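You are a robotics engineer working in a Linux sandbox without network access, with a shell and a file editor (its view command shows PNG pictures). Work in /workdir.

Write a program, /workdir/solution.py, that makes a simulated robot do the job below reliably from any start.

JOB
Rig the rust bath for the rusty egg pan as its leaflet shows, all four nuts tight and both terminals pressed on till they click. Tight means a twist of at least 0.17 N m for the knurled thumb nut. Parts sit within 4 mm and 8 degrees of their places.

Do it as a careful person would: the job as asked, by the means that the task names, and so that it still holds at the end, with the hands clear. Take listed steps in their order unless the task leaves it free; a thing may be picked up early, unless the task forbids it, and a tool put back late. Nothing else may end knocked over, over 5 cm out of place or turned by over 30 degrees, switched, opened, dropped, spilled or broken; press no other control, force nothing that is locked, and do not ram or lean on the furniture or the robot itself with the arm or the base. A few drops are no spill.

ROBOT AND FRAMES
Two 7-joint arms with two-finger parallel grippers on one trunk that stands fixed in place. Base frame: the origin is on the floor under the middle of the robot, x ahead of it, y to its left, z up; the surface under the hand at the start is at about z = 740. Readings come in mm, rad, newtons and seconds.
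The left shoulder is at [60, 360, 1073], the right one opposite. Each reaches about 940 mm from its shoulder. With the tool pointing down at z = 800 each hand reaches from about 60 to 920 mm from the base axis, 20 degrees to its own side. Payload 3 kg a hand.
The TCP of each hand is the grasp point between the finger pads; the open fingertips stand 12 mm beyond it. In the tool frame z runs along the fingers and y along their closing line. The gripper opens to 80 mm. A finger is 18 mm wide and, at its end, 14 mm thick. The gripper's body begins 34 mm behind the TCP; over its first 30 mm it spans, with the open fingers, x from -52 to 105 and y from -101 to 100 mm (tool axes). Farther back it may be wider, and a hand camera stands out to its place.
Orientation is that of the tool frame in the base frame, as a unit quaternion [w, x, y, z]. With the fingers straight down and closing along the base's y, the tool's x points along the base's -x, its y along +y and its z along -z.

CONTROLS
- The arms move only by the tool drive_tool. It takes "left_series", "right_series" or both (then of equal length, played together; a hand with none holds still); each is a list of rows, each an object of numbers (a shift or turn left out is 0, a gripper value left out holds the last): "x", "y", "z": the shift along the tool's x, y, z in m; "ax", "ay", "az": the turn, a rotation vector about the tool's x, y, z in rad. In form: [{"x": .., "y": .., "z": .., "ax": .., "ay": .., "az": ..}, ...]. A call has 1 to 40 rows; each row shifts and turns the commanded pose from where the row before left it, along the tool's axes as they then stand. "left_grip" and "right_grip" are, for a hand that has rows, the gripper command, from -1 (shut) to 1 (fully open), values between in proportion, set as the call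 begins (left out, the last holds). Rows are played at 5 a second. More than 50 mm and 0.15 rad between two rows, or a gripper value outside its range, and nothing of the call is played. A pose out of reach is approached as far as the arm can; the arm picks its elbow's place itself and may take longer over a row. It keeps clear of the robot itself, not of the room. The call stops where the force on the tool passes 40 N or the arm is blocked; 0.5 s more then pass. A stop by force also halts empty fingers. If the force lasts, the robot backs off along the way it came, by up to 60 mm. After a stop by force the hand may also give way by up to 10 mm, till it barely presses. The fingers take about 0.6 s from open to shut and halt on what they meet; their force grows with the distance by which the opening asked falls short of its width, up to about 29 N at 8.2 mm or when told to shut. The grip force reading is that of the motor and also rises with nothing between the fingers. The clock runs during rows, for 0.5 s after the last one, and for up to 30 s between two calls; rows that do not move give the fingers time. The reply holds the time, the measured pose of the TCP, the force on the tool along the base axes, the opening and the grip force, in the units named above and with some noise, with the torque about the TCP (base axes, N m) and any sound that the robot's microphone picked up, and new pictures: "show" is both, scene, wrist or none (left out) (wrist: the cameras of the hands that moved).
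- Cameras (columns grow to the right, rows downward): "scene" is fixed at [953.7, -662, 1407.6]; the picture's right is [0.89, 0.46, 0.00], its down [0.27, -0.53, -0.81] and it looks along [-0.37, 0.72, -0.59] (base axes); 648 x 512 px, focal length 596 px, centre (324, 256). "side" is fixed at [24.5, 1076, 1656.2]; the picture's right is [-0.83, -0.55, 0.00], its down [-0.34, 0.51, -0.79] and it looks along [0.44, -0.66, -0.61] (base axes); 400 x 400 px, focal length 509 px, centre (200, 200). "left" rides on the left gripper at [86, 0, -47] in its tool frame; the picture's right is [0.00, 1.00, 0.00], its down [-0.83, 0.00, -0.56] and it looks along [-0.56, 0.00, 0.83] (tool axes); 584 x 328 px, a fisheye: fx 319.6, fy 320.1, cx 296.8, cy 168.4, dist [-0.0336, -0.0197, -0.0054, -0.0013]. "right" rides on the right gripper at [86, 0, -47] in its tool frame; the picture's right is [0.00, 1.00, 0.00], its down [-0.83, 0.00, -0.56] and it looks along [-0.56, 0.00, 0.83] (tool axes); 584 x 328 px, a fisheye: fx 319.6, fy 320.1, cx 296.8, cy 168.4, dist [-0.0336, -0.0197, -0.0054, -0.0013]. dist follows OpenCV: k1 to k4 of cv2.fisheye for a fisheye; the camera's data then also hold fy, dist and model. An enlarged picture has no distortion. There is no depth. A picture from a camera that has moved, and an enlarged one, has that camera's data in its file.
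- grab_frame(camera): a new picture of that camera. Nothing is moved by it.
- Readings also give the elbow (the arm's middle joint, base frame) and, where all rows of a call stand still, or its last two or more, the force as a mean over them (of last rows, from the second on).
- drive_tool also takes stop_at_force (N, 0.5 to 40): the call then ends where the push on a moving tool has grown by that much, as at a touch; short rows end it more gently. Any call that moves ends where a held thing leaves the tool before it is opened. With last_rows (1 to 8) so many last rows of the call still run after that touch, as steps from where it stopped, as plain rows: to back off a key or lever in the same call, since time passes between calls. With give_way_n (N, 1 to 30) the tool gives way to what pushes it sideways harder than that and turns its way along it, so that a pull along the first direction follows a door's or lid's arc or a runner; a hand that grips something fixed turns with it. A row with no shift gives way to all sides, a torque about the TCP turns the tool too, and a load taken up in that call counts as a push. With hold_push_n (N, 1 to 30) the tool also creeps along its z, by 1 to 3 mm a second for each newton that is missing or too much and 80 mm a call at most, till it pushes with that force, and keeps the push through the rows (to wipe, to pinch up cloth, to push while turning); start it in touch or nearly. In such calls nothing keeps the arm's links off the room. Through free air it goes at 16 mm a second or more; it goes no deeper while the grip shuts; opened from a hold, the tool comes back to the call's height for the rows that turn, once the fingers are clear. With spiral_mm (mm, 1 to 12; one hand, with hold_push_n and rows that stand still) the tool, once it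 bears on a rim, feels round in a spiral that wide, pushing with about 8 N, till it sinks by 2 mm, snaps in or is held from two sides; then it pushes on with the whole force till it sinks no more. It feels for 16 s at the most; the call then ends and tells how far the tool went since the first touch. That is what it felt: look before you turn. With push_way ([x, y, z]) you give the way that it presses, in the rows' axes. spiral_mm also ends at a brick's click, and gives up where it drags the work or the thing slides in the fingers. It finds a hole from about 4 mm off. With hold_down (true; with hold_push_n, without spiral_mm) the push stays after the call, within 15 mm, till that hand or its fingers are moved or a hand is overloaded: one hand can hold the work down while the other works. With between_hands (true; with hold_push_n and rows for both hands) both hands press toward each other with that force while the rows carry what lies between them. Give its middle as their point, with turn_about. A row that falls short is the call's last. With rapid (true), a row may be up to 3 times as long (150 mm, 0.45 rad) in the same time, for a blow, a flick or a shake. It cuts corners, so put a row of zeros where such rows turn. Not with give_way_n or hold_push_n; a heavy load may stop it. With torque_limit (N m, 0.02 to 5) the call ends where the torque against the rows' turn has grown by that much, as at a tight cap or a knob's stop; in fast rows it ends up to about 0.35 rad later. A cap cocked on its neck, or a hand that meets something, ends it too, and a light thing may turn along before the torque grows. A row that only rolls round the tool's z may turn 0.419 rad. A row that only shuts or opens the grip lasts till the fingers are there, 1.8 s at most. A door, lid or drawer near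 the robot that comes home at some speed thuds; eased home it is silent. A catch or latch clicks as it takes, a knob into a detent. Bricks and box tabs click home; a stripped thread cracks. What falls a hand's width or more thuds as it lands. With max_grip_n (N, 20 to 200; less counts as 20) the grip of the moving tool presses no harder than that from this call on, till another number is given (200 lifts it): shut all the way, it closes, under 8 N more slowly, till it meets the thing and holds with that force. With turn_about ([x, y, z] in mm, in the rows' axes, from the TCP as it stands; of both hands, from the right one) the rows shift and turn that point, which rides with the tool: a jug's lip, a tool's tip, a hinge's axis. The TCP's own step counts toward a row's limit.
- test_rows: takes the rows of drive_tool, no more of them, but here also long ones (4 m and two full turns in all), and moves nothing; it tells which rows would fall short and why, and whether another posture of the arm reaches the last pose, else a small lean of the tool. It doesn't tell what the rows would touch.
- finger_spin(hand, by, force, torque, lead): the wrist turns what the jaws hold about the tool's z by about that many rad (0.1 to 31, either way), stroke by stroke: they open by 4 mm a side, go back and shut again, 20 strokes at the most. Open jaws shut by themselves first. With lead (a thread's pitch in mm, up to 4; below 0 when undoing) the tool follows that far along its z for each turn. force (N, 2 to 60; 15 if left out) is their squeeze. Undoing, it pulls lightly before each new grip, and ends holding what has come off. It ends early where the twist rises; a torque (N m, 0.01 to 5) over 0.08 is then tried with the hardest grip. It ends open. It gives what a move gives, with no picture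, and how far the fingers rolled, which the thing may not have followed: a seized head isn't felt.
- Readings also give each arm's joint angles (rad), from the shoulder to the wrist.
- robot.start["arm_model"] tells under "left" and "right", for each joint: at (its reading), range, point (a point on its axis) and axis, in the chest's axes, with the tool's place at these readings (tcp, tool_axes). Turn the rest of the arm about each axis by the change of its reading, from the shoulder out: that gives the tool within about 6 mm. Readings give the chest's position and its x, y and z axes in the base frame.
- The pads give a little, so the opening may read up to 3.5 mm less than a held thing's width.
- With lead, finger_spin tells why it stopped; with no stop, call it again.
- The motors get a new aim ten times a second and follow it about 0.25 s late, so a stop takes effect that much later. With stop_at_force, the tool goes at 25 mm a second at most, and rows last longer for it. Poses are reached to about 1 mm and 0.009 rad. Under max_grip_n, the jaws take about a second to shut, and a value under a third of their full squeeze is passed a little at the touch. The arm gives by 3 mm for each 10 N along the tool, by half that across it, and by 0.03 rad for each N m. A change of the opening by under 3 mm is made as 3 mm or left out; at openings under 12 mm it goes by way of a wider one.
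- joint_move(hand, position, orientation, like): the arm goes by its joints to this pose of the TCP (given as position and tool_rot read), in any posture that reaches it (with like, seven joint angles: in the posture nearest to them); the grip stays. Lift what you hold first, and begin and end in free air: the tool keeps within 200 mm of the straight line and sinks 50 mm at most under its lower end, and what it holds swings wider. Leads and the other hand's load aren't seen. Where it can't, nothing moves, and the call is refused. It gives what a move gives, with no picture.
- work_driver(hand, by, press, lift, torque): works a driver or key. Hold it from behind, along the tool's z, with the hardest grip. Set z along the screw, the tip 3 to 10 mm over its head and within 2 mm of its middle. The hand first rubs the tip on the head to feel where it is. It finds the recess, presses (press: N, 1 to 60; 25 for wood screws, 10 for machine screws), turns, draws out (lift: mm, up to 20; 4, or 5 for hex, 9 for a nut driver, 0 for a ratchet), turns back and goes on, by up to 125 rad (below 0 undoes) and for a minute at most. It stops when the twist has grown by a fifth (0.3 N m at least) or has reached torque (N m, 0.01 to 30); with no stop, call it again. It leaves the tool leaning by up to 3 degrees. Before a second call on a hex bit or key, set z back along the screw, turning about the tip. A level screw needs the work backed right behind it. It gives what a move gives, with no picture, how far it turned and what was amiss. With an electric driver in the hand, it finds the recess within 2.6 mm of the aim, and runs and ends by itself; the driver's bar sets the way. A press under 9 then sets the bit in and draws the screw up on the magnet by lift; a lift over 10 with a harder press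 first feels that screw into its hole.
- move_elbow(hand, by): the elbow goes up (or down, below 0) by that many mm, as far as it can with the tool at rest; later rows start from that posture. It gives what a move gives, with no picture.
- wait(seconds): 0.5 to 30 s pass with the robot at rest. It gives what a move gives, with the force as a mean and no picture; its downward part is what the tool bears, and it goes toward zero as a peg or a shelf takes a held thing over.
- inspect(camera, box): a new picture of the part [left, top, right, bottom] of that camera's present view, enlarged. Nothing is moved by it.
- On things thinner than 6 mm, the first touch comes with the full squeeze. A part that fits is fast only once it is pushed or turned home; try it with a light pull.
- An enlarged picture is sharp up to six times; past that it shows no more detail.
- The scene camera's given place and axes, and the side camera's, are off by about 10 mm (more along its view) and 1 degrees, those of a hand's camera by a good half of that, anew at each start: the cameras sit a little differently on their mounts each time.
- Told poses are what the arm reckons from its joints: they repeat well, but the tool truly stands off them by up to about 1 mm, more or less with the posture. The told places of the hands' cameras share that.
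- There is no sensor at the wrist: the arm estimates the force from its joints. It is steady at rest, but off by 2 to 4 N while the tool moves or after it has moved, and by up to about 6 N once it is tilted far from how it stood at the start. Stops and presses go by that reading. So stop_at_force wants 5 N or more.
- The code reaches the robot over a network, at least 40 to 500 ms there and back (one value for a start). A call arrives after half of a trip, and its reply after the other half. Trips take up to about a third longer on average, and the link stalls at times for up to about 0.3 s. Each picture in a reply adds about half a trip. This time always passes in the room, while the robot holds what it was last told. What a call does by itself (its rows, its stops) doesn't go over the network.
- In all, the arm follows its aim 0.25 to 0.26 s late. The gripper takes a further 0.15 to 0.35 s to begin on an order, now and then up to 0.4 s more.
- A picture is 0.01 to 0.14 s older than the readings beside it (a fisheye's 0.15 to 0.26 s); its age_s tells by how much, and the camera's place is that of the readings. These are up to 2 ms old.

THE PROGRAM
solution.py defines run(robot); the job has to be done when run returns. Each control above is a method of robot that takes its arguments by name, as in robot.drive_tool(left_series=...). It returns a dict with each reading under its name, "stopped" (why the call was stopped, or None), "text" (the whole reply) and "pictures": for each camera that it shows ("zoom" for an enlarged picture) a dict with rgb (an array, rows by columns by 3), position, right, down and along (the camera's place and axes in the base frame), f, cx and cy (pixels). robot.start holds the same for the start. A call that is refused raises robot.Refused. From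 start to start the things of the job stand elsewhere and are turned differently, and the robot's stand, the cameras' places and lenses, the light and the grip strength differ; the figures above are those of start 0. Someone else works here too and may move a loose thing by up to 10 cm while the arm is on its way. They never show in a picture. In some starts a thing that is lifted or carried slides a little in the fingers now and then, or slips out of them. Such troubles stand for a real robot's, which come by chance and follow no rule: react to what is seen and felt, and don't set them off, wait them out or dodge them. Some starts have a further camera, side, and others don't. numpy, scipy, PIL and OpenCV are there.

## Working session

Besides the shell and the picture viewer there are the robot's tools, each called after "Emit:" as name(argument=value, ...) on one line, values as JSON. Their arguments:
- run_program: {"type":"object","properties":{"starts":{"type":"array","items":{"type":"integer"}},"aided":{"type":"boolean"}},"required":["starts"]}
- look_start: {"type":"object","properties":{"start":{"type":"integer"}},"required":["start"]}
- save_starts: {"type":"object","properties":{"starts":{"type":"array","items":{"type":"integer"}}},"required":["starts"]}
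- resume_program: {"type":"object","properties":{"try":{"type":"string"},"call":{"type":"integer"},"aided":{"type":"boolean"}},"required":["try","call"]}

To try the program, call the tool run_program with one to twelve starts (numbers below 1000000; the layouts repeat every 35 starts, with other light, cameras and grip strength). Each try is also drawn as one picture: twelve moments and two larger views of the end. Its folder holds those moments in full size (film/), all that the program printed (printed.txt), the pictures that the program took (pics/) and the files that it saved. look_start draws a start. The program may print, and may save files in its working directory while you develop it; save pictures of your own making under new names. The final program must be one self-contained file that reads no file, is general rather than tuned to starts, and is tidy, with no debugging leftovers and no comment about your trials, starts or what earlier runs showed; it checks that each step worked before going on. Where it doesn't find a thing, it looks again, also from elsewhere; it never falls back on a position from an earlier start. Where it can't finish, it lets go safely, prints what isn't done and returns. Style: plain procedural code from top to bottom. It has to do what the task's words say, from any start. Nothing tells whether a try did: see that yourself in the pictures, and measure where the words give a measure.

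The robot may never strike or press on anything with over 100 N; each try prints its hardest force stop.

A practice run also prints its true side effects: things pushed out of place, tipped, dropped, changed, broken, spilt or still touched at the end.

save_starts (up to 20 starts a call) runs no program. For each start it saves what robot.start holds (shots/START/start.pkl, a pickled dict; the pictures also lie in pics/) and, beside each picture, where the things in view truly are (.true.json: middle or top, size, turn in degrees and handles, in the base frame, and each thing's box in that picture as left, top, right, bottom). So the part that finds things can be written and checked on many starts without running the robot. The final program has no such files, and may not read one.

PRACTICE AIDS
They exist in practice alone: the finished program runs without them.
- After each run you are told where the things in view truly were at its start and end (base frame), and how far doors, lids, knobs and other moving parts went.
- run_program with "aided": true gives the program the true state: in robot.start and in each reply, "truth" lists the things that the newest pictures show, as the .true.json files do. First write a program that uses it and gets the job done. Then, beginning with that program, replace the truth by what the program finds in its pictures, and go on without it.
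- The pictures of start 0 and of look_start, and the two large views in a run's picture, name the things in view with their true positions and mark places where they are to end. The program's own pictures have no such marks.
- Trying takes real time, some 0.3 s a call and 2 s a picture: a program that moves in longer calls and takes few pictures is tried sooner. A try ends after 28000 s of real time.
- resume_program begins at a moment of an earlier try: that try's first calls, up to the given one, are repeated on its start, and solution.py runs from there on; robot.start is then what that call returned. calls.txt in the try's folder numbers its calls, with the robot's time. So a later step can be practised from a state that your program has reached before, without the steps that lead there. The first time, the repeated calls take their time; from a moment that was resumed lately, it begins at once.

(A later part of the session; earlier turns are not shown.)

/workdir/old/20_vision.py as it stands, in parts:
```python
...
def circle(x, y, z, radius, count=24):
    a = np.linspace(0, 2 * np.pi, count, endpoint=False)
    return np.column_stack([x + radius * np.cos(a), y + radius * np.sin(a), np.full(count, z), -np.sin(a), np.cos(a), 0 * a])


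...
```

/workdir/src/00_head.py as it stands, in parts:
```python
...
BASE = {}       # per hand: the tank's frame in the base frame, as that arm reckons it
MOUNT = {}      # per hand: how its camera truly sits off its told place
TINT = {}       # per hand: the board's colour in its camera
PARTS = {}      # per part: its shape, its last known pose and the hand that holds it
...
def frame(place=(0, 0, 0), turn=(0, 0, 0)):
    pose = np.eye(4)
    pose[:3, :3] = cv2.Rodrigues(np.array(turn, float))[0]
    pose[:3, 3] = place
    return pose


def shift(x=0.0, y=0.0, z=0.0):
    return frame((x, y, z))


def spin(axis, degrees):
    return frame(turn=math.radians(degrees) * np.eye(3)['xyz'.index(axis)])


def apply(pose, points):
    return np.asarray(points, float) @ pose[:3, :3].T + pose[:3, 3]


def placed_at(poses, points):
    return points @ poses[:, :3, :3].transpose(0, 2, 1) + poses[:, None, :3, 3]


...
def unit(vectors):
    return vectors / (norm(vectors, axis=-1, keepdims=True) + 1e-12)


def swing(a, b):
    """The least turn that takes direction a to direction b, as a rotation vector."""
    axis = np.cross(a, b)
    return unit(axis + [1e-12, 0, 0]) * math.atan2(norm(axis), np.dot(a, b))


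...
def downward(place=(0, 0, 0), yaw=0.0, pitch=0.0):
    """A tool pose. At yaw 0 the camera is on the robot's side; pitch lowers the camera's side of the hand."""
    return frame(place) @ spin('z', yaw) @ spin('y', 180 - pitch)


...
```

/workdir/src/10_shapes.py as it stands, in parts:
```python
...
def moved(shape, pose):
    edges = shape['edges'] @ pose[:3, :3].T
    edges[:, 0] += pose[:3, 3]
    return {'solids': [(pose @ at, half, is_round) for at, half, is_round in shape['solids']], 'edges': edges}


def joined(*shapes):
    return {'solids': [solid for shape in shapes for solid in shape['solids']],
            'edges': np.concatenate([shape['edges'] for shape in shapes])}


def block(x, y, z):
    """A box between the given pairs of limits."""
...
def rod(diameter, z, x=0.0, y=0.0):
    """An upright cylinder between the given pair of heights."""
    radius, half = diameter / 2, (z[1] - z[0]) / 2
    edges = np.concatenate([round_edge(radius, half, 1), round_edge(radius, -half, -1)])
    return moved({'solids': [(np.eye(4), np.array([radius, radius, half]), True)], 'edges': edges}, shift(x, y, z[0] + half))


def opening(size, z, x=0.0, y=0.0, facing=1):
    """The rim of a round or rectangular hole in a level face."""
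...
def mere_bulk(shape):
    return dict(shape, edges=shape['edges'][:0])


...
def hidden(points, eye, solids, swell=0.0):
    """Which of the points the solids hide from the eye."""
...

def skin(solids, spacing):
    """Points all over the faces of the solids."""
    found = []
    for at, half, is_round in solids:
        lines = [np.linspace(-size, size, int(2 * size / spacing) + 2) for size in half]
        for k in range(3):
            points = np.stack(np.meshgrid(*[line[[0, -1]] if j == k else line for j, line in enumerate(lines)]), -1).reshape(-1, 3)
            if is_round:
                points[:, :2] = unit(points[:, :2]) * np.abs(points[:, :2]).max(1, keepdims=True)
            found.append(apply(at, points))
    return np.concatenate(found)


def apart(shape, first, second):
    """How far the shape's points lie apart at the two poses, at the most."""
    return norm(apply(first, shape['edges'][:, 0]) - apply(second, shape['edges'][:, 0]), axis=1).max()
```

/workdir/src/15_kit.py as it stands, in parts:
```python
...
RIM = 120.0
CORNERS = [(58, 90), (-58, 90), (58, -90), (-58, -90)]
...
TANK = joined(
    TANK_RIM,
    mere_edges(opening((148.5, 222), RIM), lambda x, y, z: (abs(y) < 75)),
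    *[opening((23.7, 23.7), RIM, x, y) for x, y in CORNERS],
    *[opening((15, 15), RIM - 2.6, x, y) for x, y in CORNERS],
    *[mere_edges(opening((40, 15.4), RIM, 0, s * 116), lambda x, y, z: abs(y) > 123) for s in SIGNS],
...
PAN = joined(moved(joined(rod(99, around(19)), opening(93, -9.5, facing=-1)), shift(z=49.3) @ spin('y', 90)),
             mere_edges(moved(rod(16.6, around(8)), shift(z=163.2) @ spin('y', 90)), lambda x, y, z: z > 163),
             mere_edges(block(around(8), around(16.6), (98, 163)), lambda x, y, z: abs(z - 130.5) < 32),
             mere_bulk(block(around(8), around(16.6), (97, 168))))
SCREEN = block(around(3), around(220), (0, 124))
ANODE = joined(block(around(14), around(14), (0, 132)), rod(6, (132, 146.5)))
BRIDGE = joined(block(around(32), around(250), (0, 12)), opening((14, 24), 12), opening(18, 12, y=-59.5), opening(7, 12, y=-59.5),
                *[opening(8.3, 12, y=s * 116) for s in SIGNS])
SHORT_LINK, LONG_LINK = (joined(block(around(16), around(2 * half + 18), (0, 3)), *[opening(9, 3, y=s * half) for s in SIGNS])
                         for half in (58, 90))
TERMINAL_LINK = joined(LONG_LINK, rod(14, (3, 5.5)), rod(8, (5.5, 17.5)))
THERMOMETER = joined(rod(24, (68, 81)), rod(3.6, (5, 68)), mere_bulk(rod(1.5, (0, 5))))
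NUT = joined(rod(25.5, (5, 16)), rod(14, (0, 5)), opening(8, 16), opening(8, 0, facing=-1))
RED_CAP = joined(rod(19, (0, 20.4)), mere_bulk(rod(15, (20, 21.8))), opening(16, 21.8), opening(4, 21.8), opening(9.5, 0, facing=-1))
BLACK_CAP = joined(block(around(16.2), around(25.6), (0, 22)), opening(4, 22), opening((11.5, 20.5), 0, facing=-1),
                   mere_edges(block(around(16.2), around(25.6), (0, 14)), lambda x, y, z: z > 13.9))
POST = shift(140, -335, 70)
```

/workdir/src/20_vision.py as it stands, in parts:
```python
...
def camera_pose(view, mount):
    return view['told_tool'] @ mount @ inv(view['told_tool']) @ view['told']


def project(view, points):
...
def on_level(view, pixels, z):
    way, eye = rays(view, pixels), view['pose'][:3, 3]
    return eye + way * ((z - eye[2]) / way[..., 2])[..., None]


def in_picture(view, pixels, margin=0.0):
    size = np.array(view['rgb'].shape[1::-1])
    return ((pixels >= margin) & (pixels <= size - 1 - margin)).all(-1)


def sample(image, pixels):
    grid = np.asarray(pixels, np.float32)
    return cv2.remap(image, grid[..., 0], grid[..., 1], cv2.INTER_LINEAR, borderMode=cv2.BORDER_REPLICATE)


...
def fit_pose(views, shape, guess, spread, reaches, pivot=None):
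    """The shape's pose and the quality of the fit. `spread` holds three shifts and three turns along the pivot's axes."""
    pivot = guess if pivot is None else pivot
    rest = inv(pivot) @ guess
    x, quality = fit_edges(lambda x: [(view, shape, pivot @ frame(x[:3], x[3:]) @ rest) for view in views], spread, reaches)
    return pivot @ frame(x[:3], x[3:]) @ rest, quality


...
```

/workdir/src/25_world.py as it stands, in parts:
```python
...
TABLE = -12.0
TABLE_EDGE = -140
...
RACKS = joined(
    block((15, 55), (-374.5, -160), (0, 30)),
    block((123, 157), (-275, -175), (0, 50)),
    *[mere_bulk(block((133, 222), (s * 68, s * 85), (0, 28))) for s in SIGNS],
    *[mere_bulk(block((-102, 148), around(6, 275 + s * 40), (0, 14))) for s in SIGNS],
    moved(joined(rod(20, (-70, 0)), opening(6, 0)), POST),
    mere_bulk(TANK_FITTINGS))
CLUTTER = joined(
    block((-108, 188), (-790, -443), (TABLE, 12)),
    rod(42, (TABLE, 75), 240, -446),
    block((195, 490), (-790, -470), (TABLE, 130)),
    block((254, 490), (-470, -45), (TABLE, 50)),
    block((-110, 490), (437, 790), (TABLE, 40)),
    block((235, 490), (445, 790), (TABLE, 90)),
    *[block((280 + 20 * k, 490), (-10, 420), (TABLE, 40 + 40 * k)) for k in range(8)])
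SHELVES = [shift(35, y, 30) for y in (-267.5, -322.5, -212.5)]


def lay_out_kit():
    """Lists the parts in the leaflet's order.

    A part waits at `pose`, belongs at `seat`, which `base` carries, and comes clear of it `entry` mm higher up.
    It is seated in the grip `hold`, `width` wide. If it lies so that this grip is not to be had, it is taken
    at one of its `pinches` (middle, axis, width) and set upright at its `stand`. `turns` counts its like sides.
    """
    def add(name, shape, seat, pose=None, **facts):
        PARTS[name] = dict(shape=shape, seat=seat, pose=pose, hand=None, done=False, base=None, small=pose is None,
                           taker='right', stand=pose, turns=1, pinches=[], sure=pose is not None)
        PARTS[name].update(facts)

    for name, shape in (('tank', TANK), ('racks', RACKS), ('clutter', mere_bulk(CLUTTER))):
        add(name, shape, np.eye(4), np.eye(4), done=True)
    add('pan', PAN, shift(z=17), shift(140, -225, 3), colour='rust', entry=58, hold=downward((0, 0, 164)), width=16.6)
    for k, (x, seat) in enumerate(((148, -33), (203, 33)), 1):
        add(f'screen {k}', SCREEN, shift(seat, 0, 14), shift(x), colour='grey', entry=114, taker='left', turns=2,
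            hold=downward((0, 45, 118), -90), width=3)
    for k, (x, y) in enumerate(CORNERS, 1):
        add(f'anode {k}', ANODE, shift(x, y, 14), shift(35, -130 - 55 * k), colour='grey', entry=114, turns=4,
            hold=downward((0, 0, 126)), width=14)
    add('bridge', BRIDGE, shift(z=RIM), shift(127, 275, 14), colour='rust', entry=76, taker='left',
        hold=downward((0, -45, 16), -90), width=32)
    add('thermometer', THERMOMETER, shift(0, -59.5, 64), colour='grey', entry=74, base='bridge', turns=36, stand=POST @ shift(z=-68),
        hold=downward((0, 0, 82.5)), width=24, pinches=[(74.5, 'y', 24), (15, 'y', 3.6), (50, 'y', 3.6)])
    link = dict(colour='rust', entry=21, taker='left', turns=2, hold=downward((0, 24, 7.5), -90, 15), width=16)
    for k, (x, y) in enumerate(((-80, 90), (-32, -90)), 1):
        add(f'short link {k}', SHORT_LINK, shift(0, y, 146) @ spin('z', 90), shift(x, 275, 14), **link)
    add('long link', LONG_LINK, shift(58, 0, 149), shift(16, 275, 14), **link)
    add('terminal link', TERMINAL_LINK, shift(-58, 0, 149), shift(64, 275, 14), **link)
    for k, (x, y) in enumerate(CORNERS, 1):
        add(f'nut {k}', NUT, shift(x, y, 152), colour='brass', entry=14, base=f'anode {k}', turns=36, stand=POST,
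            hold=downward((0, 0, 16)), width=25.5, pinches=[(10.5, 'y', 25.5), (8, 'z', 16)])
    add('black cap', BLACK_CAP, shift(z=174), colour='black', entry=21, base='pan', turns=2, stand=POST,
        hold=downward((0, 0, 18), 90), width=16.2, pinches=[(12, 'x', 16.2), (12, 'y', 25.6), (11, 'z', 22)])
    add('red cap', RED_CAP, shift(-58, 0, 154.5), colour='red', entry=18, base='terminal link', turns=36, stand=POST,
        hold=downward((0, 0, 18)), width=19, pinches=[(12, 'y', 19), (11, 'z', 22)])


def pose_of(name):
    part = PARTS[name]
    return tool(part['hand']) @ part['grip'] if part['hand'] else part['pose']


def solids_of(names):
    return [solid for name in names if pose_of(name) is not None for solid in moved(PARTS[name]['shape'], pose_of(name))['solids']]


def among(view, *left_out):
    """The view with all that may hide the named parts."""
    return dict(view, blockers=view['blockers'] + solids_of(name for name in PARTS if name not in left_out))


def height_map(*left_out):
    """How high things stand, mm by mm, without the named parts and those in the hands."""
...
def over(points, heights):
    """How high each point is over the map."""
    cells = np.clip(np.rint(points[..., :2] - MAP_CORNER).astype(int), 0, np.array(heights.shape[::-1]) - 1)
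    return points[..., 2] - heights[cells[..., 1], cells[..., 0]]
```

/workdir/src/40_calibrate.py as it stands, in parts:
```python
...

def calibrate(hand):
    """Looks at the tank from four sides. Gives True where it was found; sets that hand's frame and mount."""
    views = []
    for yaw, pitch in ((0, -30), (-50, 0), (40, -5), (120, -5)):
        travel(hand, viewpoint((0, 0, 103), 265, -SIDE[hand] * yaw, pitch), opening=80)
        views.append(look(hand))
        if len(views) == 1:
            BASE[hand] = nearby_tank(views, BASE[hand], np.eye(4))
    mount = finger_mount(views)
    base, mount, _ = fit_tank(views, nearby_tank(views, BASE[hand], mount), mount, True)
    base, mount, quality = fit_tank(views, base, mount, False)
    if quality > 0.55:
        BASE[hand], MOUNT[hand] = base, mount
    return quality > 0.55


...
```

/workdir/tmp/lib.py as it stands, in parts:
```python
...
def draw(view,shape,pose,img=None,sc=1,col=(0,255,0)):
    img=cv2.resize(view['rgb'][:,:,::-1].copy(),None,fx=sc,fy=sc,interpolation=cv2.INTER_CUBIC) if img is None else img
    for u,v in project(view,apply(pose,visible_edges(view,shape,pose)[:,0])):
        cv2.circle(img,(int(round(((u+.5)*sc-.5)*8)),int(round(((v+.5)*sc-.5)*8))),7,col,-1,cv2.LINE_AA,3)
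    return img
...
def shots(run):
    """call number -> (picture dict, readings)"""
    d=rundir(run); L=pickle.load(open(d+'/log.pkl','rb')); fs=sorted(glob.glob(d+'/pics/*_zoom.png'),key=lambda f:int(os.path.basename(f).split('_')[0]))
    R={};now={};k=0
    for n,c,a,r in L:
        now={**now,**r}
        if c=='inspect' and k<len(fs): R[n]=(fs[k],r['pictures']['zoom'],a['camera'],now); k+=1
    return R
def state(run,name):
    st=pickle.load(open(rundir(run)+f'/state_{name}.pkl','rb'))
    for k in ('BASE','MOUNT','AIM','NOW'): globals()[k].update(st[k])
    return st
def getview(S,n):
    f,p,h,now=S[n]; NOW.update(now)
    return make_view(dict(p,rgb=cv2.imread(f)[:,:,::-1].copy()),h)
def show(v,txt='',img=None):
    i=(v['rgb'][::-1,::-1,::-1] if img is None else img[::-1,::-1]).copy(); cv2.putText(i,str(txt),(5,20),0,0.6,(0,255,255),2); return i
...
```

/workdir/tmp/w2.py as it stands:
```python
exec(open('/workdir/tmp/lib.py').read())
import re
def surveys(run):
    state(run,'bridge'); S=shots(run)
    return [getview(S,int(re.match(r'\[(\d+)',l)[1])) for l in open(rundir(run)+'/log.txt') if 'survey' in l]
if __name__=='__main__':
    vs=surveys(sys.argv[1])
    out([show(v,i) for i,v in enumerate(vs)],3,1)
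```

View /workdir/tmp/a.png

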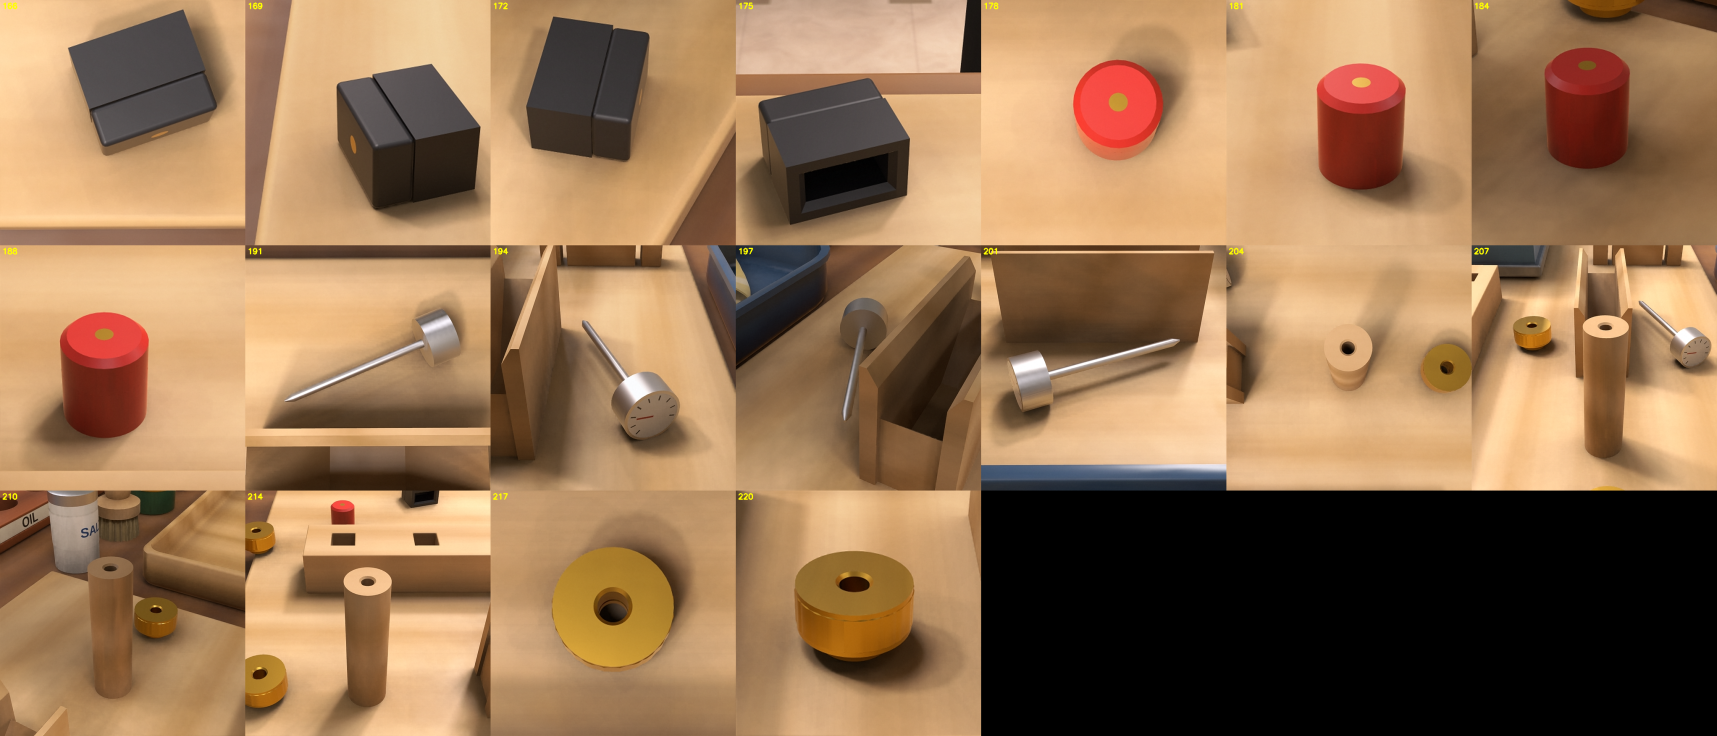

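```bash
cd /workdir && for s in 4 5 6 7 8 9 10 11; do echo "== $s"; grep "take_from_rack: anode [14]\|take_from_rack: pan" runs/015_start$s/log.txt | awk 'NR%2==0' | cut -c1-110; done; grep -h "seat_large" runs/015_start4/log.txt | cut -c1-200; tail -25 runs/012_start2/log.txt 2>/dev/null | cut -c1-330; cat dev/e3.py
```

```text
== 4
[24] take_from_rack: pan q=0.72 [ 138.5 -224.6    3.1] [-0.1  0.3  0. ] d=[-0.2  0.2  0. ] [-0.   0.2 -0.1]
[82] take_from_rack: anode 1 q=0.64 [  36.  -184.9   -0. ] [-0.1 -0.5  0.1] d=[ 0.2  0.  -0. ] [-0.  0. -0.]
[136] take_from_rack: anode 4 q=0.67 [  36.4 -349.5   -0. ] [-0.  -0.4  0.1] d=[ 0.3 -0.1 -0. ] [0.1 0.2 0. ]
== 5
[24] take_from_rack: pan q=0.72 [ 138.7 -225.3    3.1] [-0.   0.1  0. ] d=[-0.2 -0.3  0. ] [ 0.  -0.1 -0.1]
[74] take_from_rack: anode 1 q=0.68 [  35.6 -184.8   -0. ] [ 0.1 -0.5  0.4] d=[-0.1 -0.1 -0. ] [-0.  -0.2  0.1
[128] take_from_rack: anode 4 q=0.70 [  35.3 -349.8   -0. ] [ 0.  -0.4  0.4] d=[-0.1  0.1 -0. ] [-0.  -0.1 -0.
== 6
[24] take_from_rack: pan q=0.71 [ 138.7 -225.4    3. ] [-0.1  0.2  0.1] d=[ 0.  -0.2  0. ] [-0.1  0.1 -0. ]
[82] take_from_rack: anode 1 q=0.70 [  35.5 -185.1   -0. ] [-0.1 -0.5  0. ] d=[-0.  -0.1 -0. ] [ 0.  -0.1 -0. 
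[136] take_from_rack: anode 4 q=0.70 [  34.7 -349.7    0. ] [ 0.1 -0.3  0.1] d=[-0.1 -0.1 -0. ] [-0.  -0.1 -0.
== 7
[24] take_from_rack: pan q=0.68 [ 137.6 -225.6    2.9] [-0.1  0.   0.2] d=[-0.5 -0.4  0. ] [-0.  -0.1 -0. ]
[96] take_from_rack: anode 1 q=0.71 [  34.6 -184.5   -0. ] [ 0.1 -0.7  0.7] d=[-0.3 -0.2 -0. ] [-0.  -0.3  0.2
[150] take_from_rack: anode 4 q=0.68 [  34.4 -350.    -0. ] [-0.2 -0.9  0.2] d=[-0.2 -0.1 -0. ] [-0.1 -0.2  0.
== 8
[24] take_from_rack: pan q=0.71 [ 138.5 -225.1    3.1] [0.2 0.  0.1] d=[-0.3 -0.4 -0. ] [ 0.1 -0.1 -0.1]
[82] take_from_rack: anode 1 q=0.75 [  35.7 -185.1    0. ] [ 0.1 -0.3  0.5] d=[ 0.1 -0.4  0. ] [-0.   0.1  0.2
[136] take_from_rack: anode 4 q=0.81 [  36.  -349.8   -0. ] [ 0.1 -0.8  1.3] d=[-0.1 -0.2 -0. ] [ 0.1 -0.2  0.
== 9
[24] take_from_rack: pan q=0.70 [ 139.2 -224.8    3.1] [-0.2  0.1 -0. ] d=[-0.   0.4  0. ] [-0.   0.  -0.1]
[82] take_from_rack: anode 1 q=0.68 [  35.7 -184.4   -0. ] [ 0.  -0.3  0.4] d=[-0.  0. -0.] [-0.1 -0.1  0.1]
[136] take_from_rack: anode 4 q=0.72 [  35.5 -349.8   -0. ] [-0.2 -0.3  0.3] d=[ 0.1 -0.  -0. ] [-0.1 -0.1  0.
== 10
[24] take_from_rack: pan q=0.71 [ 138.7 -225.2    3. ] [0.  0.2 0.2] d=[-0.2 -0.2 -0. ] [ 0.1 -0.1 -0.1]
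[82] take_from_rack: anode 1 q=0.69 [  35.4 -185.4   -0. ] [-0.1 -0.2  0.1] d=[ 0.  -0.2 -0. ] [ 0.  -0.1 -0. 
[136] take_from_rack: anode 4 q=0.61 [  35.2 -349.9   -0. ] [ 0.1 -0.3  0.2] d=[-0.2 -0.2 -0. ] [ 0.1 -0.2  0.
== 11
[24] take_from_rack: pan q=0.68 [ 138.9 -225.7    2.9] [0.2 0.6 0.1] d=[ 0.6 -0.6  0. ] [0.1 0.4 0.1]
[89] take_from_rack: anode 1 q=0.64 [  35.  -185.3   -0. ] [ 0.1 -0.3 -0.2] d=[-0.  -0.3 -0. ] [ 0. -0.  0.]
[143] take_from_rack: anode 4 q=0.72 [  34.9 -350.2   -0. ] [ 0.2 -0.5  0.1] d=[-0.1 -0.3 -0. ] [ 0.  -0.1  0.
[38] seat_large: pan q=0.69 [-1.2 -0.1 16.9] [-0.2  0.2  0. ] d=[-1.2 -0.1 -0.1] [-0.2  0.2  0. ] [0.1 0.3 0.3] [ 0.  0. -0.] [ 0.5  0.4 -0.1] [0. 0. 0.]
[58] seat_large: screen 1 q=0.90 [-33.3  -0.7  13.9] [-0.2  0.1 -0.3] d=[-0.3 -0.7 -0.1] [-0.2  0.1 -0.3] [-0.1 -0.   0.1] [0. 0. 0.] [ 0.5 -0.3  0.8] [0. 0. 0.]
[76] seat_large: screen 2 q=0.86 [33.1 -0.5 13.7] [ 0.1 -0.  -0.2] d=[ 0.1 -0.5 -0.3] [ 0.1 -0.  -0.2] [ 0.1 -0.4  0.4] [0.  0.  0.1] [ 0.5 -0.4  0.8] [0. 0. 0.]
[96] seat_large: anode 1 q=0.45 [57.9 90.1 14.2] [-0.1 -0.1 -0. ] d=[-0.1  0.1  0.2] [-0.1 -0.1 -0. ] [0.1 0.  0.1] [0. 0. 0.] [ 0.5  0.6 -0.2] [0. 0. 0.]
[114] seat_large: anode 2 q=0.61 [-58.1  90.2  14. ] [-0.3  0.1 -0. ] d=[-0.1  0.2 -0. ] [-0.3  0.1 -0. ] [-0.3  0.2 -0.1] [ 0.  0. -0.] [ 0.5  0.3 -0.4] [0. 0. 0.]
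[132] seat_large: anode 3 q=0.59 [ 58.1 -89.9  13.9] [-0.  -0.2  0. ] d=[ 0.1  0.1 -0.1] [-0.  -0.2  0. ] [ 0.1 -0.   0.3] [ 0.  0. -0.] [ 0.4  0.2 -0.2] [ 0.  0. -0.]
[150] seat_large: anode 4 q=0.65 [-58.7 -89.9  13.7] [-0.2 -0.1  0.1] d=[-0.7  0.1 -0.3] [-0.2 -0.1  0.1] [ 0.1 -0.   0.4] [0. 0. 0.] [ 0.5  0.3 -0.1] [0. 0. 0.]
[173] seat_large: bridge q=0.83 [  1.   -0.4 119.5] [-0.2 -0.1 -0.2] d=[ 1.  -0.4 -0.5] [-0.2 -0.1 -0.2] [-0.4 -0.1  0.2] [ 0.  0. -0.] [0.3 0.  0.7] [0. 0. 0.]
[213] seat_large: short link 1 q=0.81 [  0.5  89.2 145.2] [-0.4  0.9 89.7] d=[-0.8 -0.5 -0.8] [ 0.3  0.8 -0.3] [ 0.3 -0.2  0.3] [0. 0. 0.] [ 0.3 -0.2 -0.1] [0. 0. 0.]
[231] seat_large: short link 2 q=0.64 [  0.1 -90.8 145.7] [-0.   0.  89.6] d=[-0.8 -0.1 -0.3] [ 0.   0.  -0.4] [-0.7 -0.2  0.2] [ 0.  0. -0.] [0.1 0.2 0.2] [0. 0. 0.]
[249] seat_large: long link q=0.70 [ 58.7  -1.  148.6] [-0.2  0.5 -0.3] d=[ 0.7 -1.  -0.4] [-0.2  0.5 -0.3] [-0.3 -0.2  0.3] [0. 0. 0.] [0.2 0.1 0.4] [0. 0. 0.]
[270] seat_large: terminal link q=0.60 [-57.3  -0.6 148.5] [-0.1  0.2 -0.6] d=[ 0.7 -0.6 -0.5] [-0.1  0.2 -0.6] [-0.3 -0.   0. ] [ 0.  0. -0.] [0.2 0.2 0.2] [0. 0. 0.]
def run(robot):
    restore(robot)
    h='left'
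    travel(h,viewpoint((0,0,103),265,40,-5),opening=80); a=look(h); call('wait',seconds=1); b=look(h)
    P('stale',cv2.phaseCorrelate(a['smooth'][200:,:,1].astype(float),b['smooth'][200:,:,1].astype(float)),ps(inv(a['pose'])@b['pose']))
    for shape,x,target,tag in ((SHORT_LINK,-80,shift(0,90,146)@spin('z',-90),'short link'),(SHORT_LINK,-32,shift(0,-90,146)@spin('z',-90),'short link'),(LONG_LINK,16,shift(58,0,149),'long link'),(TERMINAL_LINK,64,shift(-58,0,149),'terminal link')):
        T=seek(h,shape,shift(x,275,14),(x,275,17),230,0,-15,[3,3,.3,.002,.002,.03],260,tag)
        G=downward((0,24,7.5),90,-15); take(h,T@G,34)
        move(h,shift(z=30)@aimed(h),step=15)
        put(h,shape,inv(G),target,20,tag,260,6)
    park(h)
    checkpoint('links')
    h='right'
    travel('left',viewpoint((0,0,160),400,-90,25))
    T=seek(h,NUT,shift(91,-235,0),(91,-235,10),60,0,0,[3,3,.3,.002,.002,0],160,'nut link')
    G=downward((0,0,16),0); take(h,T@G,40)
    move(h,shift(z=50)@aimed(h),step=15)
    goal=shift(-58,-90,160)@G
    travel(h,shift(z=6)@goal,height=240); settle(h,shift(z=6)@goal)
    both(h,NUT,tool(h)@inv(G),'nut link')
    ok=move(h,shift(z=-14)@aimed(h),step=2,stop_at_force=6); P('touch',ok,ps(tool(h)@inv(G)),force(h))
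    look('left',np.array([-58,-90,160.]),70)
    checkpoint('nut')
    for k in range(4):
        r=call('finger_spin',hand=h,by=31,force=15,torque=0.25,lead=1.0); P('spin',ps(tool(h)@inv(G)),force(h),width(h),NOW['time_s'])
        look('left',np.array([-58,-90,160.]),70)
        if 'twist' in r['text'] and k>0: break
    AIM[h]=told_pose(h)
    move(h,shift(z=50)@aimed(h),step=15)
    T=seek(h,RED_CAP,shift(-31.5,-353,0),(-31.5,-353,10),60,0,0,[3,3,.3,.002,.002,0],160,'red link')
    G=downward((0,0,18),0); take(h,T@G,40)
    move(h,shift(z=50)@aimed(h),step=15)
    goal=shift(-58,0,167)@G
    travel(h,shift(z=6)@goal,height=240); settle(h,shift(z=6)@goal)
    both(h,RED_CAP,tool(h)@inv(G),'red link')
    ok=move(h,shift(z=-22)@aimed(h),step=2,stop_at_force=6); P('touch',ok,ps(tool(h)@inv(G)),force(h))
    for f in (12,20,28):
        ok=move(h,shift(z=-15)@aimed(h),step=1,stop_at_force=8); P('press',f,ok,ps(tool(h)@inv(G)),force(h))
        if force(h)[2]>25: break
    set_opening(h,40); move(h,shift(z=50)@aimed(h),step=15)
    look('left',np.array([-58,0,160.]),70)
    checkpoint('red')
```

```bash
cd /workdir && python3 - <<'E'
import re
def sub(f,a,b):
    s=open(f).read(); assert s.count(a)==1,(f,a,s.count(a)); open(f,'w').write(s.replace(a,b))
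s=open('src/10_shapes.py').read()
i=s.index('def skin(');j=s.index('def apart(')
s=s[:i]+'''def inside(points, solids):
    return hidden(points, points, solids)


def facets(solids, spacing):
    """Points all over the faces of the solids, and their outward normals, as long as the area that each stands for."""
    places, normals = [], []
    for (at, half, is_round), k in itertools.product(solids, range(3)):
        lines = [np.linspace(-size, size, 2 if j == k else int(2 * size / spacing) + 2) for j, size in enumerate(half)]
        points = np.stack(np.meshgrid(*lines), -1).reshape(-1, 3)
        out = np.sign(points) * np.eye(3)[k]
        if is_round:
            points[:, :2] = unit(points[:, :2]) * np.abs(points[:, :2]).max(1, keepdims=True)
            out = (out if k == 2 else unit(points * [1, 1, 0])) * np.pi / 4
        places.append(apply(at, points))
        normals.append(out @ at[:3, :3].T * 8 * half.prod() / half[k] / len(points))
    return np.concatenate(places), np.concatenate(normals)


def skin(solids, spacing):
    return facets(solids, spacing)[0]


'''+s[j:]
open('src/10_shapes.py','w').write(s)
sub('src/15_kit.py',"POST = shift(140, -335, 70)\n","POST = joined(rod(20, (-70, 0)), opening(7.5, 0))\n")
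s=open('src/25_world.py').read()
s=s.replace("    moved(joined(rod(20, (-70, 0)), opening(6, 0)), POST),\n","")
s=s.replace("    *[block((280 + 20 * k, 490)","    block((254, 490), (-45, 420), (TABLE, 0)),\n    *[block((280 + 20 * k, 490)")
s=s.replace("SHELVES = [shift(35, y, 30) for y in (-267.5, -322.5, -212.5)]","POST_TOP = shift(140, -335, 70)\nROOMY_SPOTS = [(-50, -230, 0), (-50, -300, 0), (35, -267.5, 30), (35, -322.5, 30), (-50, -365, 0)]")
i=s.index('def lay_out_kit');j=s.index('def pose_of(')
s=s[:i]+'''def lay_out_kit():
    """Lists the parts in the leaflet's order.

    A part waits at `pose`, belongs at `seat`, which `base` carries, and comes clear of it `entry` mm higher up.
    It is seated in the grip `hold`, `width` wide. If it lies so that this grip is not to be had, it is taken
    at one of its `pinches` (height, axis, width) and set upright at its `stand`, where it may `sway` about x
    and y. `turns` counts its like sides.
    """
    def add(name, shape, seat, pose=None, **facts):
        PARTS[name] = dict(shape=shape, seat=seat, pose=pose, hand=None, done=False, base=None, small=pose is None,
                           taker='right', stand=POST_TOP if pose is None else pose, sway=(0.002, 0.002), turns=1, pinches=[])
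        PARTS[name].update(facts)

    for name, shape in (('tank', TANK), ('racks', RACKS), ('clutter', mere_bulk(CLUTTER))):
        add(name, shape, np.eye(4), np.eye(4), done=True)
    add('post', POST, POST_TOP, POST_TOP, done=True)
    add('pan', PAN, shift(z=17), shift(140, -225, 3), colour='rust', entry=58, sway=(0.03, 0.03), hold=downward((0, 0, 164)), width=16.6)
    for k, (x, seat) in enumerate(((148, -33), (203, 33)), 1):
        add(f'screen {k}', SCREEN, shift(seat, 0, 14), shift(x), colour='grey', entry=114, sway=(0.002, 0.03), taker='left', turns=2,
            hold=downward((0, 45, 118), -90), width=3)
    for k, (x, y) in enumerate(CORNERS, 1):
        add(f'anode {k}', ANODE, shift(x, y, 14), shift(35, -130 - 55 * k), colour='grey', entry=114, sway=(0.03, 0.03), turns=4,
            hold=downward((0, 0, 126)), width=14)
    add('bridge', BRIDGE, shift(z=RIM), shift(127, 275, 14), colour='rust', entry=76, taker='left',
        hold=downward((0, -45, 16), -90), width=32)
    add('thermometer', THERMOMETER, shift(0, -59.5, 64), colour='grey', entry=74, base='bridge', turns=36, stand=POST_TOP @ shift(z=-68),
        hold=downward((0, 0, 83)), width=24, pinches=[(74.5, 'y', 24), (15, 'y', 3.6), (50, 'y', 3.6)])
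    link = dict(colour='rust', entry=21, taker='left', turns=2, hold=downward((0, 24, 7.5), -90, 15), width=16)
    for k, (x, y) in enumerate(((-80, 90), (-32, -90)), 1):
        add(f'short link {k}', SHORT_LINK, shift(0, y, 146) @ spin('z', 90), shift(x, 275, 14), **link)
    add('long link', LONG_LINK, shift(58, 0, 149), shift(16, 275, 14), **link)
    add('terminal link', TERMINAL_LINK, shift(-58, 0, 149), shift(64, 275, 14), **link)
    for k, (x, y) in enumerate(CORNERS, 1):
        add(f'nut {k}', NUT, shift(x, y, 152), colour='brass', entry=15, base=f'anode {k}', turns=36,
            hold=downward((0, 0, 16)), width=25.5, pinches=[(10.5, 'y', 25.5), (8, 'z', 16)])
    add('black cap', BLACK_CAP, shift(z=174), colour='black', entry=21, base='pan', turns=2,
        hold=downward((0, 0, 18), 90), width=16.2, pinches=[(12, 'x', 16.2), (12, 'y', 25.6), (11, 'z', 22)])
    add('red cap', RED_CAP, shift(-58, 0, 154.5), colour='red', entry=19, base='terminal link', turns=36,
        hold=downward((0, 0, 18)), width=19, pinches=[(12, 'y', 19), (11, 'z', 22)])


'''+s[j:]
open('src/25_world.py','w').write(s)

sub('src/40_calibrate.py','''def calibrate(hand):
    """Looks at the tank from four sides. Gives True where it was found; sets that hand's frame and mount."""''','''def board_tint(hand, views):
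    points = np.array([[x, y, 0.0] for x in range(-110, 240, 8) for y in range(-250, 250, 8)])
    colours = []
    for view in views:
        view = dict(view, pose=inv(BASE[hand]) @ camera_pose(view, MOUNT[hand]))
        pixels = project(view, points)
        seen = in_picture(view, pixels) & ~hidden(points, view['pose'][:3, 3], solids_of(PARTS), 15)
        colours.append(sample(view['smooth'], pixels[None])[0, seen])
    return 2 * np.log(np.median(np.concatenate(colours), axis=0))


def calibrate(hand):
    """Looks at the tank from four sides. Gives True where it was found; sets that hand's frame, mount and tint."""''')
sub('src/40_calibrate.py','''        BASE[hand], MOUNT[hand] = base, mount
''','''        BASE[hand], MOUNT[hand] = base, mount
        TINT[hand] = board_tint(hand, views)
''')
E
cat > src/45_finding.py <<'E'
# ---------------------------------------------------------------- finding parts in pictures

def ramp(values, low, high):
    return np.clip((values - low) / (high - low), 0, 1)


def colour_of(view, colour):
    """How much each pixel has that colour, judged against the colour of the board."""
    red, green, blue = np.moveaxis(2 * np.log(view['smooth']) - view['tint'], 2, 0)
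    glare = ramp(view['smooth'][..., :2].min(2), 0.95, 0.98) * ramp(green - red, 0.08, 0.16)
    grey = ramp(blue - red, 0.2, 0.4)
    if colour == 'brass':
        return np.maximum(ramp(green - blue, 0.2, 0.5) * ramp(red - green, 0.5, 0.3), glare)
    if colour == 'red':
        return ramp(red - green, 0.3, 0.55) * ramp(2 * green - red - blue, -0.35, -0.6)
    if colour == 'rust':
        return ramp(red - green, 0.2, 0.35)
    return grey * (ramp(green, -0.25, -0.5) if colour == 'black' else ramp(green, -2, -0.5))


def loose_parts():
    return [name for name, part in PARTS.items() if part['small'] and not part['done'] and not part['hand']]


def open_ground(view, name):
    """Which pixels show the table or the board, but for this part and the small ones."""
    size = view['rgb'].shape[0]
    pixels = np.stack(np.meshgrid(*[np.arange(1.5, size, 4)] * 2), -1)
    points = on_level(view, pixels, -2).reshape(-1, 3)
    free = ~hidden(points, view['pose'][:3, 3], among(view, name, *loose_parts())['blockers'], 2) & (points[:, 0] > TABLE_EDGE)
    return cv2.resize(free.reshape(pixels.shape[:2]).astype(np.float32), (size, size))


def heart_of(name):
    """The middle of the part's thickest piece, in its own frame."""
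    return max(PARTS[name]['shape']['solids'], key=lambda solid: solid[1].prod())[0][:3, 3]


def fit_part(name, views, guess, spread, reaches=(4, 3, 2, 1, 1), pivot=None):
    return fit_pose([among(view, name) for view in views], PARTS[name]['shape'], guess, spread, reaches, pivot)


def likeness(name, views):
    """Gives a function that tells for many poses how well the part covers its colour in the views and rests on something."""
    solids = PARTS[name]['shape']['solids']
    points, normals = facets([(at, np.maximum(half - 0.7, 0.3), is_round) for at, half, is_round in solids], 4)
    outer = np.flatnonzero(~inside(points + unit(normals), solids))
    chosen = np.random.default_rng(0).permutation(outer)[:220]
    points, normals = points[chosen], normals[chosen] * 4 / norm(normals[chosen], axis=1).sum()
    cues = [np.minimum(colour_of(view, PARTS[name]['colour']), 0.6 + 0.4 * open_ground(view, name)) for view in views]
    ground = height_map(name, *loose_parts())

    def score(poses):
        placed, facing = placed_at(poses, points), normals @ poses[:, :3, :3].transpose(0, 2, 1)
        covered = [np.maximum((facing * unit(view['pose'][:3, 3] - placed)).sum(2), 0) * (2 * sample(cue, project(view, placed)) - 1)
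                   for view, cue in zip(views, cues)]
        gap = over(placed, ground)
        return np.mean(covered, axis=0).sum(1) - 0.03 * np.clip(gap.min(1) - 2.5, 0, 10) - ramp(-gap, 0, 4).mean(1)
    return score


def resting_poses(name, place):
    """The part on each of its sides and turned every way, with its heart over the place."""
    sides = [spin('x', angle) for angle in (0, 45, 90, 135, 180)] + [spin('y', 90)] * (PARTS[name]['turns'] < 4)
    floor = place[2] - over(place, height_map(name, *loose_parts()))
    groups = []
    for side in sides:
        side = side @ frame(-heart_of(name))
        lift = floor - apply(side, skin(PARTS[name]['shape']['solids'], 4))[:, 2].min()
        groups.append(np.array([shift(*place[:2], lift) @ spin('z', yaw) @ side for yaw in range(0, 360, 3)]))
    return groups


def climb(score, seeds, heart, sizes, freedom):
    """Improves each seed pose by random shifts and turns about its heart, along the axes that `freedom` weighs."""
    random = np.random.default_rng(0)
    for size in sizes:
        steps = random.normal(size=(30, 6)) * random.uniform(0.2, 1, (30, 1)) * size * freedom
        steps = np.array([np.eye(4)] + [frame(step[:3], step[3:]) for step in steps])
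        pivots = np.array([frame(apply(seed, heart)) for seed in seeds])
        tries = pivots[:, None] @ steps @ (inv(pivots) @ seeds)[:, None]
        seeds = tries[np.arange(len(seeds)), score(tries.reshape(-1, 4, 4)).reshape(len(seeds), -1).argmax(1)]
    return seeds


def likely_poses(name, score, place):
    """Distinct poses of the part about the place, the likeliest first."""
    seeds = []
    for poses in resting_poses(name, place):
        scores = score(poses).reshape(4, -1)
        seeds += [quarter[best] for quarter, best in zip(poses.reshape(4, -1, 4, 4), scores.argmax(1))]
    flat = climb(score, np.array(seeds), heart_of(name), np.geomspace(6, 0.6, 8), [1, 1, 0.7, 0, 0, 0.05])
    free = climb(score, flat, heart_of(name), np.geomspace(3, 0.4, 8), [0.7, 0.7, 0.7, 0.06, 0.06, 0.06])
    distinct = []
    for seed in sorted([*flat, *free], key=lambda seed: -score(seed[None])[0] - 0.1 * lies_flat(seed)):
        if all(seed[:3, 2] @ other[:3, 2] < 0.96 for other in distinct):
            distinct.append(seed)
    return distinct


def lies_flat(pose):
    return not 0.07 < abs(pose[2, 2]) < 0.99


def dot_agreement(name, views, pose):
    """A cap has a brass dot on its top and none below: above zero where the views bear this pose out."""
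    total = 0.0
    for view, (z, sign) in itertools.product(views if 'cap' in name else [], ((22, 1), (0, -1))):
        middle, eye = apply(pose, [[0, 0, z]]), view['pose'][:3, 3]
        if sign * unit(eye - middle[0]) @ pose[:3, 2] > 0.25 and not hidden(middle, eye, among(view, name)['blockers'])[0]:
            spot = apply(pose, [[x, y, z] for x in range(-2, 3) for y in range(-2, 3)])
            total += sign * (np.sort(sample(colour_of(view, 'brass'), project(view, spot)[None]))[0, -4:].mean() - 0.3)
    return total


def refined(name, views, pose):
    """The part's pose by its edges, and the quality of the fit. A part that seems to lie nearly flat does lie flat."""
    pivot = frame(apply(pose, heart_of(name)))
    pose, quality = fit_part(name, views, pose, (2, 2, 1.5, 0.08, 0.08, 0.08), (4, 3, 2, 1.5, 1, 1), pivot)
    if not lies_flat(pose):
        return pose, quality
    axis, pivot = pose[:3, 2], frame(apply(pose, heart_of(name)))
    flat = unit(axis * ([0, 0, 1] if abs(axis[2]) > 0.5 else [1, 1, 0]))
    return fit_part(name, views, pivot @ frame(turn=swing(axis, flat)) @ inv(pivot) @ pose, (1, 1, 1, 0, 0, 0.04), (1.5, 1), pivot)


def search_pose(name, views, place):
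    """The part's likeliest pose about the place, how well it covers its colour and how well its edges fit."""
    score = likeness(name, views)
    fits = [refined(name, views, seed) for seed in likely_poses(name, score, place)[:7]]
    fits = [(pose, score(pose[None])[0], quality) for pose, quality in fits]
    return max(fits, key=lambda fit: 0.7 * fit[1] + fit[2] + 0.3 * dot_agreement(name, views, fit[0]))


def blobs(view, name):
    """The places on the open ground that have the part's colour."""
    scale = view['f'] / view['pose'][2, 3]
    cue = cv2.GaussianBlur(colour_of(view, PARTS[name]['colour']) * open_ground(view, name), (0, 0), 5 * scale)
    found = []
    while cue.max() > 0.35 and len(found) < 8:
        pixel = cv2.minMaxLoc(cue)[3]
        cv2.circle(cue, pixel, int(22 * scale), 0, -1)
        found.append(on_level(view, pixel, 8))
    return found
E
cat > tmp/w5.py <<'E'
exec(open('/workdir/tmp/w2.py').read().split("if __name__")[0])
def world(run,stage):
    st=state(run,stage); lay_out_kit()
    for n,p in st['PARTS'].items():
        if n in PARTS: PARTS[n].update(pose=p['pose'],done=p.get('seated',p.get('done')))
ims=[]
for s in sys.argv[1:]:
    run=f'015_start{s}'; state(run,'tank'); lay_out_kit(); S=shots(run); ns=sorted(S)
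    for h,k in (('left',ns[:4]),('right',ns[4:8])): TINT[h]=board_tint(h,[getview(S,n) for n in k])
    print(TINT)
    vs=surveys(run); world(run,'bridge')
    for v in vs[:4]:
        img=v['rgb'][:,:,::-1].copy()
        for name,col in (('nut 1',(255,0,0)),('red cap',(0,255,0)),('black cap',(0,255,255)),('thermometer',(0,0,255))):
            score=None
            for b in blobs(v,name):
                t=time.time(); score=score or likeness(name,[v]); T=likely_poses(name,score,b)[0]; sc=score(T[None])[0]
                print(s,name,np.round(b[:2]),f'{sc:.2f}',np.round(apply(T,heart_of(name)),1),np.round(T[:3,2],2),f'{time.time()-t:.1f}s')
                if sc>.3: draw(v,PARTS[name]['shape'],T,img,1,col)
        ims.append(show(v,s,img))
out(ims,4,.75)
E
python3 tmp/w5.py 4 6 7
```

```text
{'left': array([-0.29, -0.51, -0.81], dtype=float32), 'right': array([-0.2 , -0.43, -0.8 ], dtype=float32)}
4 nut 1 [ -56. -416.] 1.20 [ -55.7 -419.8   -1.2] [ 0.    0.02 -1.  ] 0.8s
4 nut 1 [  76. -161.] 1.21 [  77.6 -156.2    6.3] [ 0.01 -0.01 -1.  ] 0.4s
4 nut 1 [ -30. -252.] 1.08 [ -30.8 -253.6    5.1] [-0. -0. -1.] 0.4s
4 red cap [   2. -322.] 0.73 [   2.  -322.6    9.8] [-0.01 -0.01  1.  ] 0.8s
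4 black cap [  76. -222.] 0.55 [  75.7 -223.8   12.4] [-1.    0.06 -0.03] 0.8s
4 thermometer [  76. -222.] 0.33 [  73.7 -220.9    6.4] [ 0.07  0.08 -0.99] 0.7s
4 thermometer [ 172. -385.] 0.56 [ 179.7 -382.5   14.3] [-0.99 -0.04 -0.15] 0.4s
4 nut 1 [ -53. -413.] 1.18 [ -64.6 -418.6    0.8] [-0.04  0.01 -1.  ] 0.7s
4 nut 1 [ 184. -228.] 1.20 [ 186.3 -225.7    5.3] [-0.02 -0.04 -1.  ] 0.4s
4 nut 1 [ -65. -428.] 1.15 [ -66.4 -421.3   -5.7] [-0.12 -0.02 -0.99] 0.4s
4 nut 1 [ -22. -257.] -0.01 [ -23.6 -256.5   11.7] [-0.34 -0.94  0.  ] 0.3s
4 nut 1 [  79. -167.] -0.07 [  77.9 -165.9   12.2] [-0.89 -0.46  0.  ] 0.4s
4 red cap [  -5. -322.] 0.35 [   0.9 -321.7    9.6] [-0.01  0.02  1.  ] 0.7s
4 black cap [  72. -221.] 0.69 [  70.9 -223.    13. ] [-1.    0.03  0.05] 0.8s
4 thermometer [  71. -221.] 0.59 [  70.  -220.3    6.2] [-0.01  0.03 -1.  ] 0.7s
4 thermometer [ 170. -387.] 0.49 [ 169.2 -385.6   11.4] [-0.68 -0.73  0.06] 0.4s
4 thermometer [  72. -161.] 0.20 [  74.2 -161.6   11.2] [-0.78 -0.62 -0.  ] 0.4s
4 thermometer [ -31. -247.] -0.20 [ -27.8 -250.    10.7] [0.39 0.92 0.06] 0.3s
4 nut 1 [ 186. -228.] 1.33 [ 185.8 -232.8    6.3] [ 0.1  -0.02 -0.99] 0.8s
4 nut 1 [  77. -155.] 1.25 [  74.5 -159.1    7.7] [ 0.12  0.04 -0.99] 0.4s
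4 nut 1 [  67. -172.] 1.27 [  74.2 -159.6    5.9] [ 0.01  0.05 -1.  ] 0.4s
4 black cap [  72. -228.] 0.94 [  71.  -236.9   10.4] [ 0. -0. -1.] 0.9s
4 thermometer [  72. -228.] -0.03 [  71.1 -226.8   12.4] [-0.07  1.   -0.02] 0.8s
4 black cap [  79. -230.] 0.75 [  74.  -235.6   13.8] [ 0.4  -0.05 -0.91] 0.8s
4 thermometer [  79. -230.] 0.29 [  73.2 -232.6   12.3] [-0.13  0.99  0.05] 0.8s
{'left': array([-0.35, -0.57, -0.95], dtype=float32), 'right': array([-0.23, -0.4 , -0.74], dtype=float32)}
6 nut 1 [ -15. -415.] 1.24 [ -14.8 -415.9    3.4] [ 0.03  0.13 -0.99] 0.7s
6 nut 1 [  81. -338.] 1.27 [  82.9 -338.7    6. ] [-0.06  0.08 -1.  ] 0.3s
6 nut 1 [-130. -349.] 0.61 [-134.7 -345.5   -7. ] [ 0.02 -0.01 -1.  ] 0.3s
6 nut 1 [-106. -207.] 0.96 [-103.6 -211.1    5.8] [ 0.03 -0.03 -1.  ] 0.3s
6 black cap [  98. -159.] 0.62 [  94.3 -164.8   18.6] [-0.9   0.12 -0.41] 0.7s
6 thermometer [  78. -428.] 0.37 [  80.6 -432.7   -3.6] [ 0.07 -0.02 -1.  ] 0.7s
6 thermometer [  99. -159.] 0.39 [  97.6 -159.3   10.7] [ 0.5   0.24 -0.83] 0.3s
6 thermometer [-111. -210.] 0.74 [-104.7 -210.1    5.9] [ 0.  0. -1.] 0.3s
6 nut 1 [  81. -339.] 1.25 [  81.5 -338.4    6.5] [ 0.11  0.09 -0.99] 0.7s
6 nut 1 [ -14. -413.] 1.29 [ -18.7 -415.3    5.1] [-0.01  0.05 -1.  ] 0.3s
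6 red cap [ -20. -156.] 0.50 [ -20.9 -154.1   11.1] [ 0.04 -0.09  0.99] 0.8s
6 black cap [  86. -158.] 0.24 [  92.6 -161.3   14.6] [-0.05 -0.95 -0.31] 0.8s
6 thermometer [  82. -428.] 0.42 [  81.2 -431.1   -0.7] [-0.02  0.06 -1.  ] 0.8s
6 thermometer [  86. -160.] 0.44 [  91.  -161.6   11.5] [-1.    0.02 -0.05] 0.3s
6 black cap [  93. -165.] 0.66 [  95.9 -162.2   13.4] [ 0.98 -0.09 -0.15] 0.7s
6 thermometer [  93. -167.] 0.10 [  94.  -166.3    8.1] [-0.13 -0.31 -0.94] 0.7s
6 nut 1 [-102. -211.] 1.31 [-102.3 -215.     6.7] [ 0.03  0.03 -1.  ] 0.7s
6 black cap [ 108. -172.] 0.21 [ 115.2 -168.2   14.8] [ 1.   -0.02 -0.05] 0.8s
6 thermometer [ 108. -172.] 0.44 [ 101.9 -160.9   13.9] [-0.98  0.18  0.05] 0.8s
{'left': array([-0.35, -0.56, -0.86], dtype=float32), 'right': array([-0.09, -0.32, -0.63], dtype=float32)}
7 nut 1 [  74. -416.] 1.22 [  77.1 -418.9   -0.7] [ 0.  0. -1.] 0.7s
7 nut 1 [  92. -293.] 1.29 [  92.9 -292.4    5.5] [-0.  0. -1.] 0.3s
7 red cap [ 184. -281.] 0.66 [ 194.4 -279.9    8.1] [-1.    0.01  0.  ] 0.7s
7 thermometer [ -89. -379.] 0.19 [ -87.  -378.1   11.8] [-0.45  0.89  0.  ] 0.7s
7 nut 1 [  74. -416.] 1.25 [  72.2 -418.2    4.3] [ 0.08  0.04 -1.  ] 0.7s
7 nut 1 [  91. -294.] 1.18 [  91.1 -294.     5.8] [ 0.07 -0.05 -1.  ] 0.3s
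7 nut 1 [ 220. -161.] 0.87 [ 214.9 -160.7    6.1] [-0.08 -0.11 -0.99] 0.3s
7 nut 1 [ -64. -199.] -0.24 [ -60.6 -199.8   12.4] [0.42 0.91 0.02] 0.3s
7 red cap [ 184. -281.] 0.72 [ 182.9 -280.6   11. ] [-0.03 -0.12  0.99] 0.8s
7 black cap [ 194. -367.] 0.64 [ 193.3 -364.8   12.5] [0.7  0.71 0.03] 0.8s
7 thermometer [ 195. -367.] 0.03 [ 194.8 -367.4    7.1] [ 0.07 -0.11 -0.99] 0.7s
7 thermometer [ -69. -427.] 0.18 [ -90.6 -427.2    3. ] [ 0.83 -0.22 -0.52] 0.3s
7 nut 1 [ 215. -163.] 1.29 [ 215.7 -164.2    6. ] [ 0.07  0.07 -0.99] 0.8s
7 nut 1 [-125.   51.] 1.12 [-127.6   54.6   -7. ] [ 0. -0. -1.] 0.7s
```

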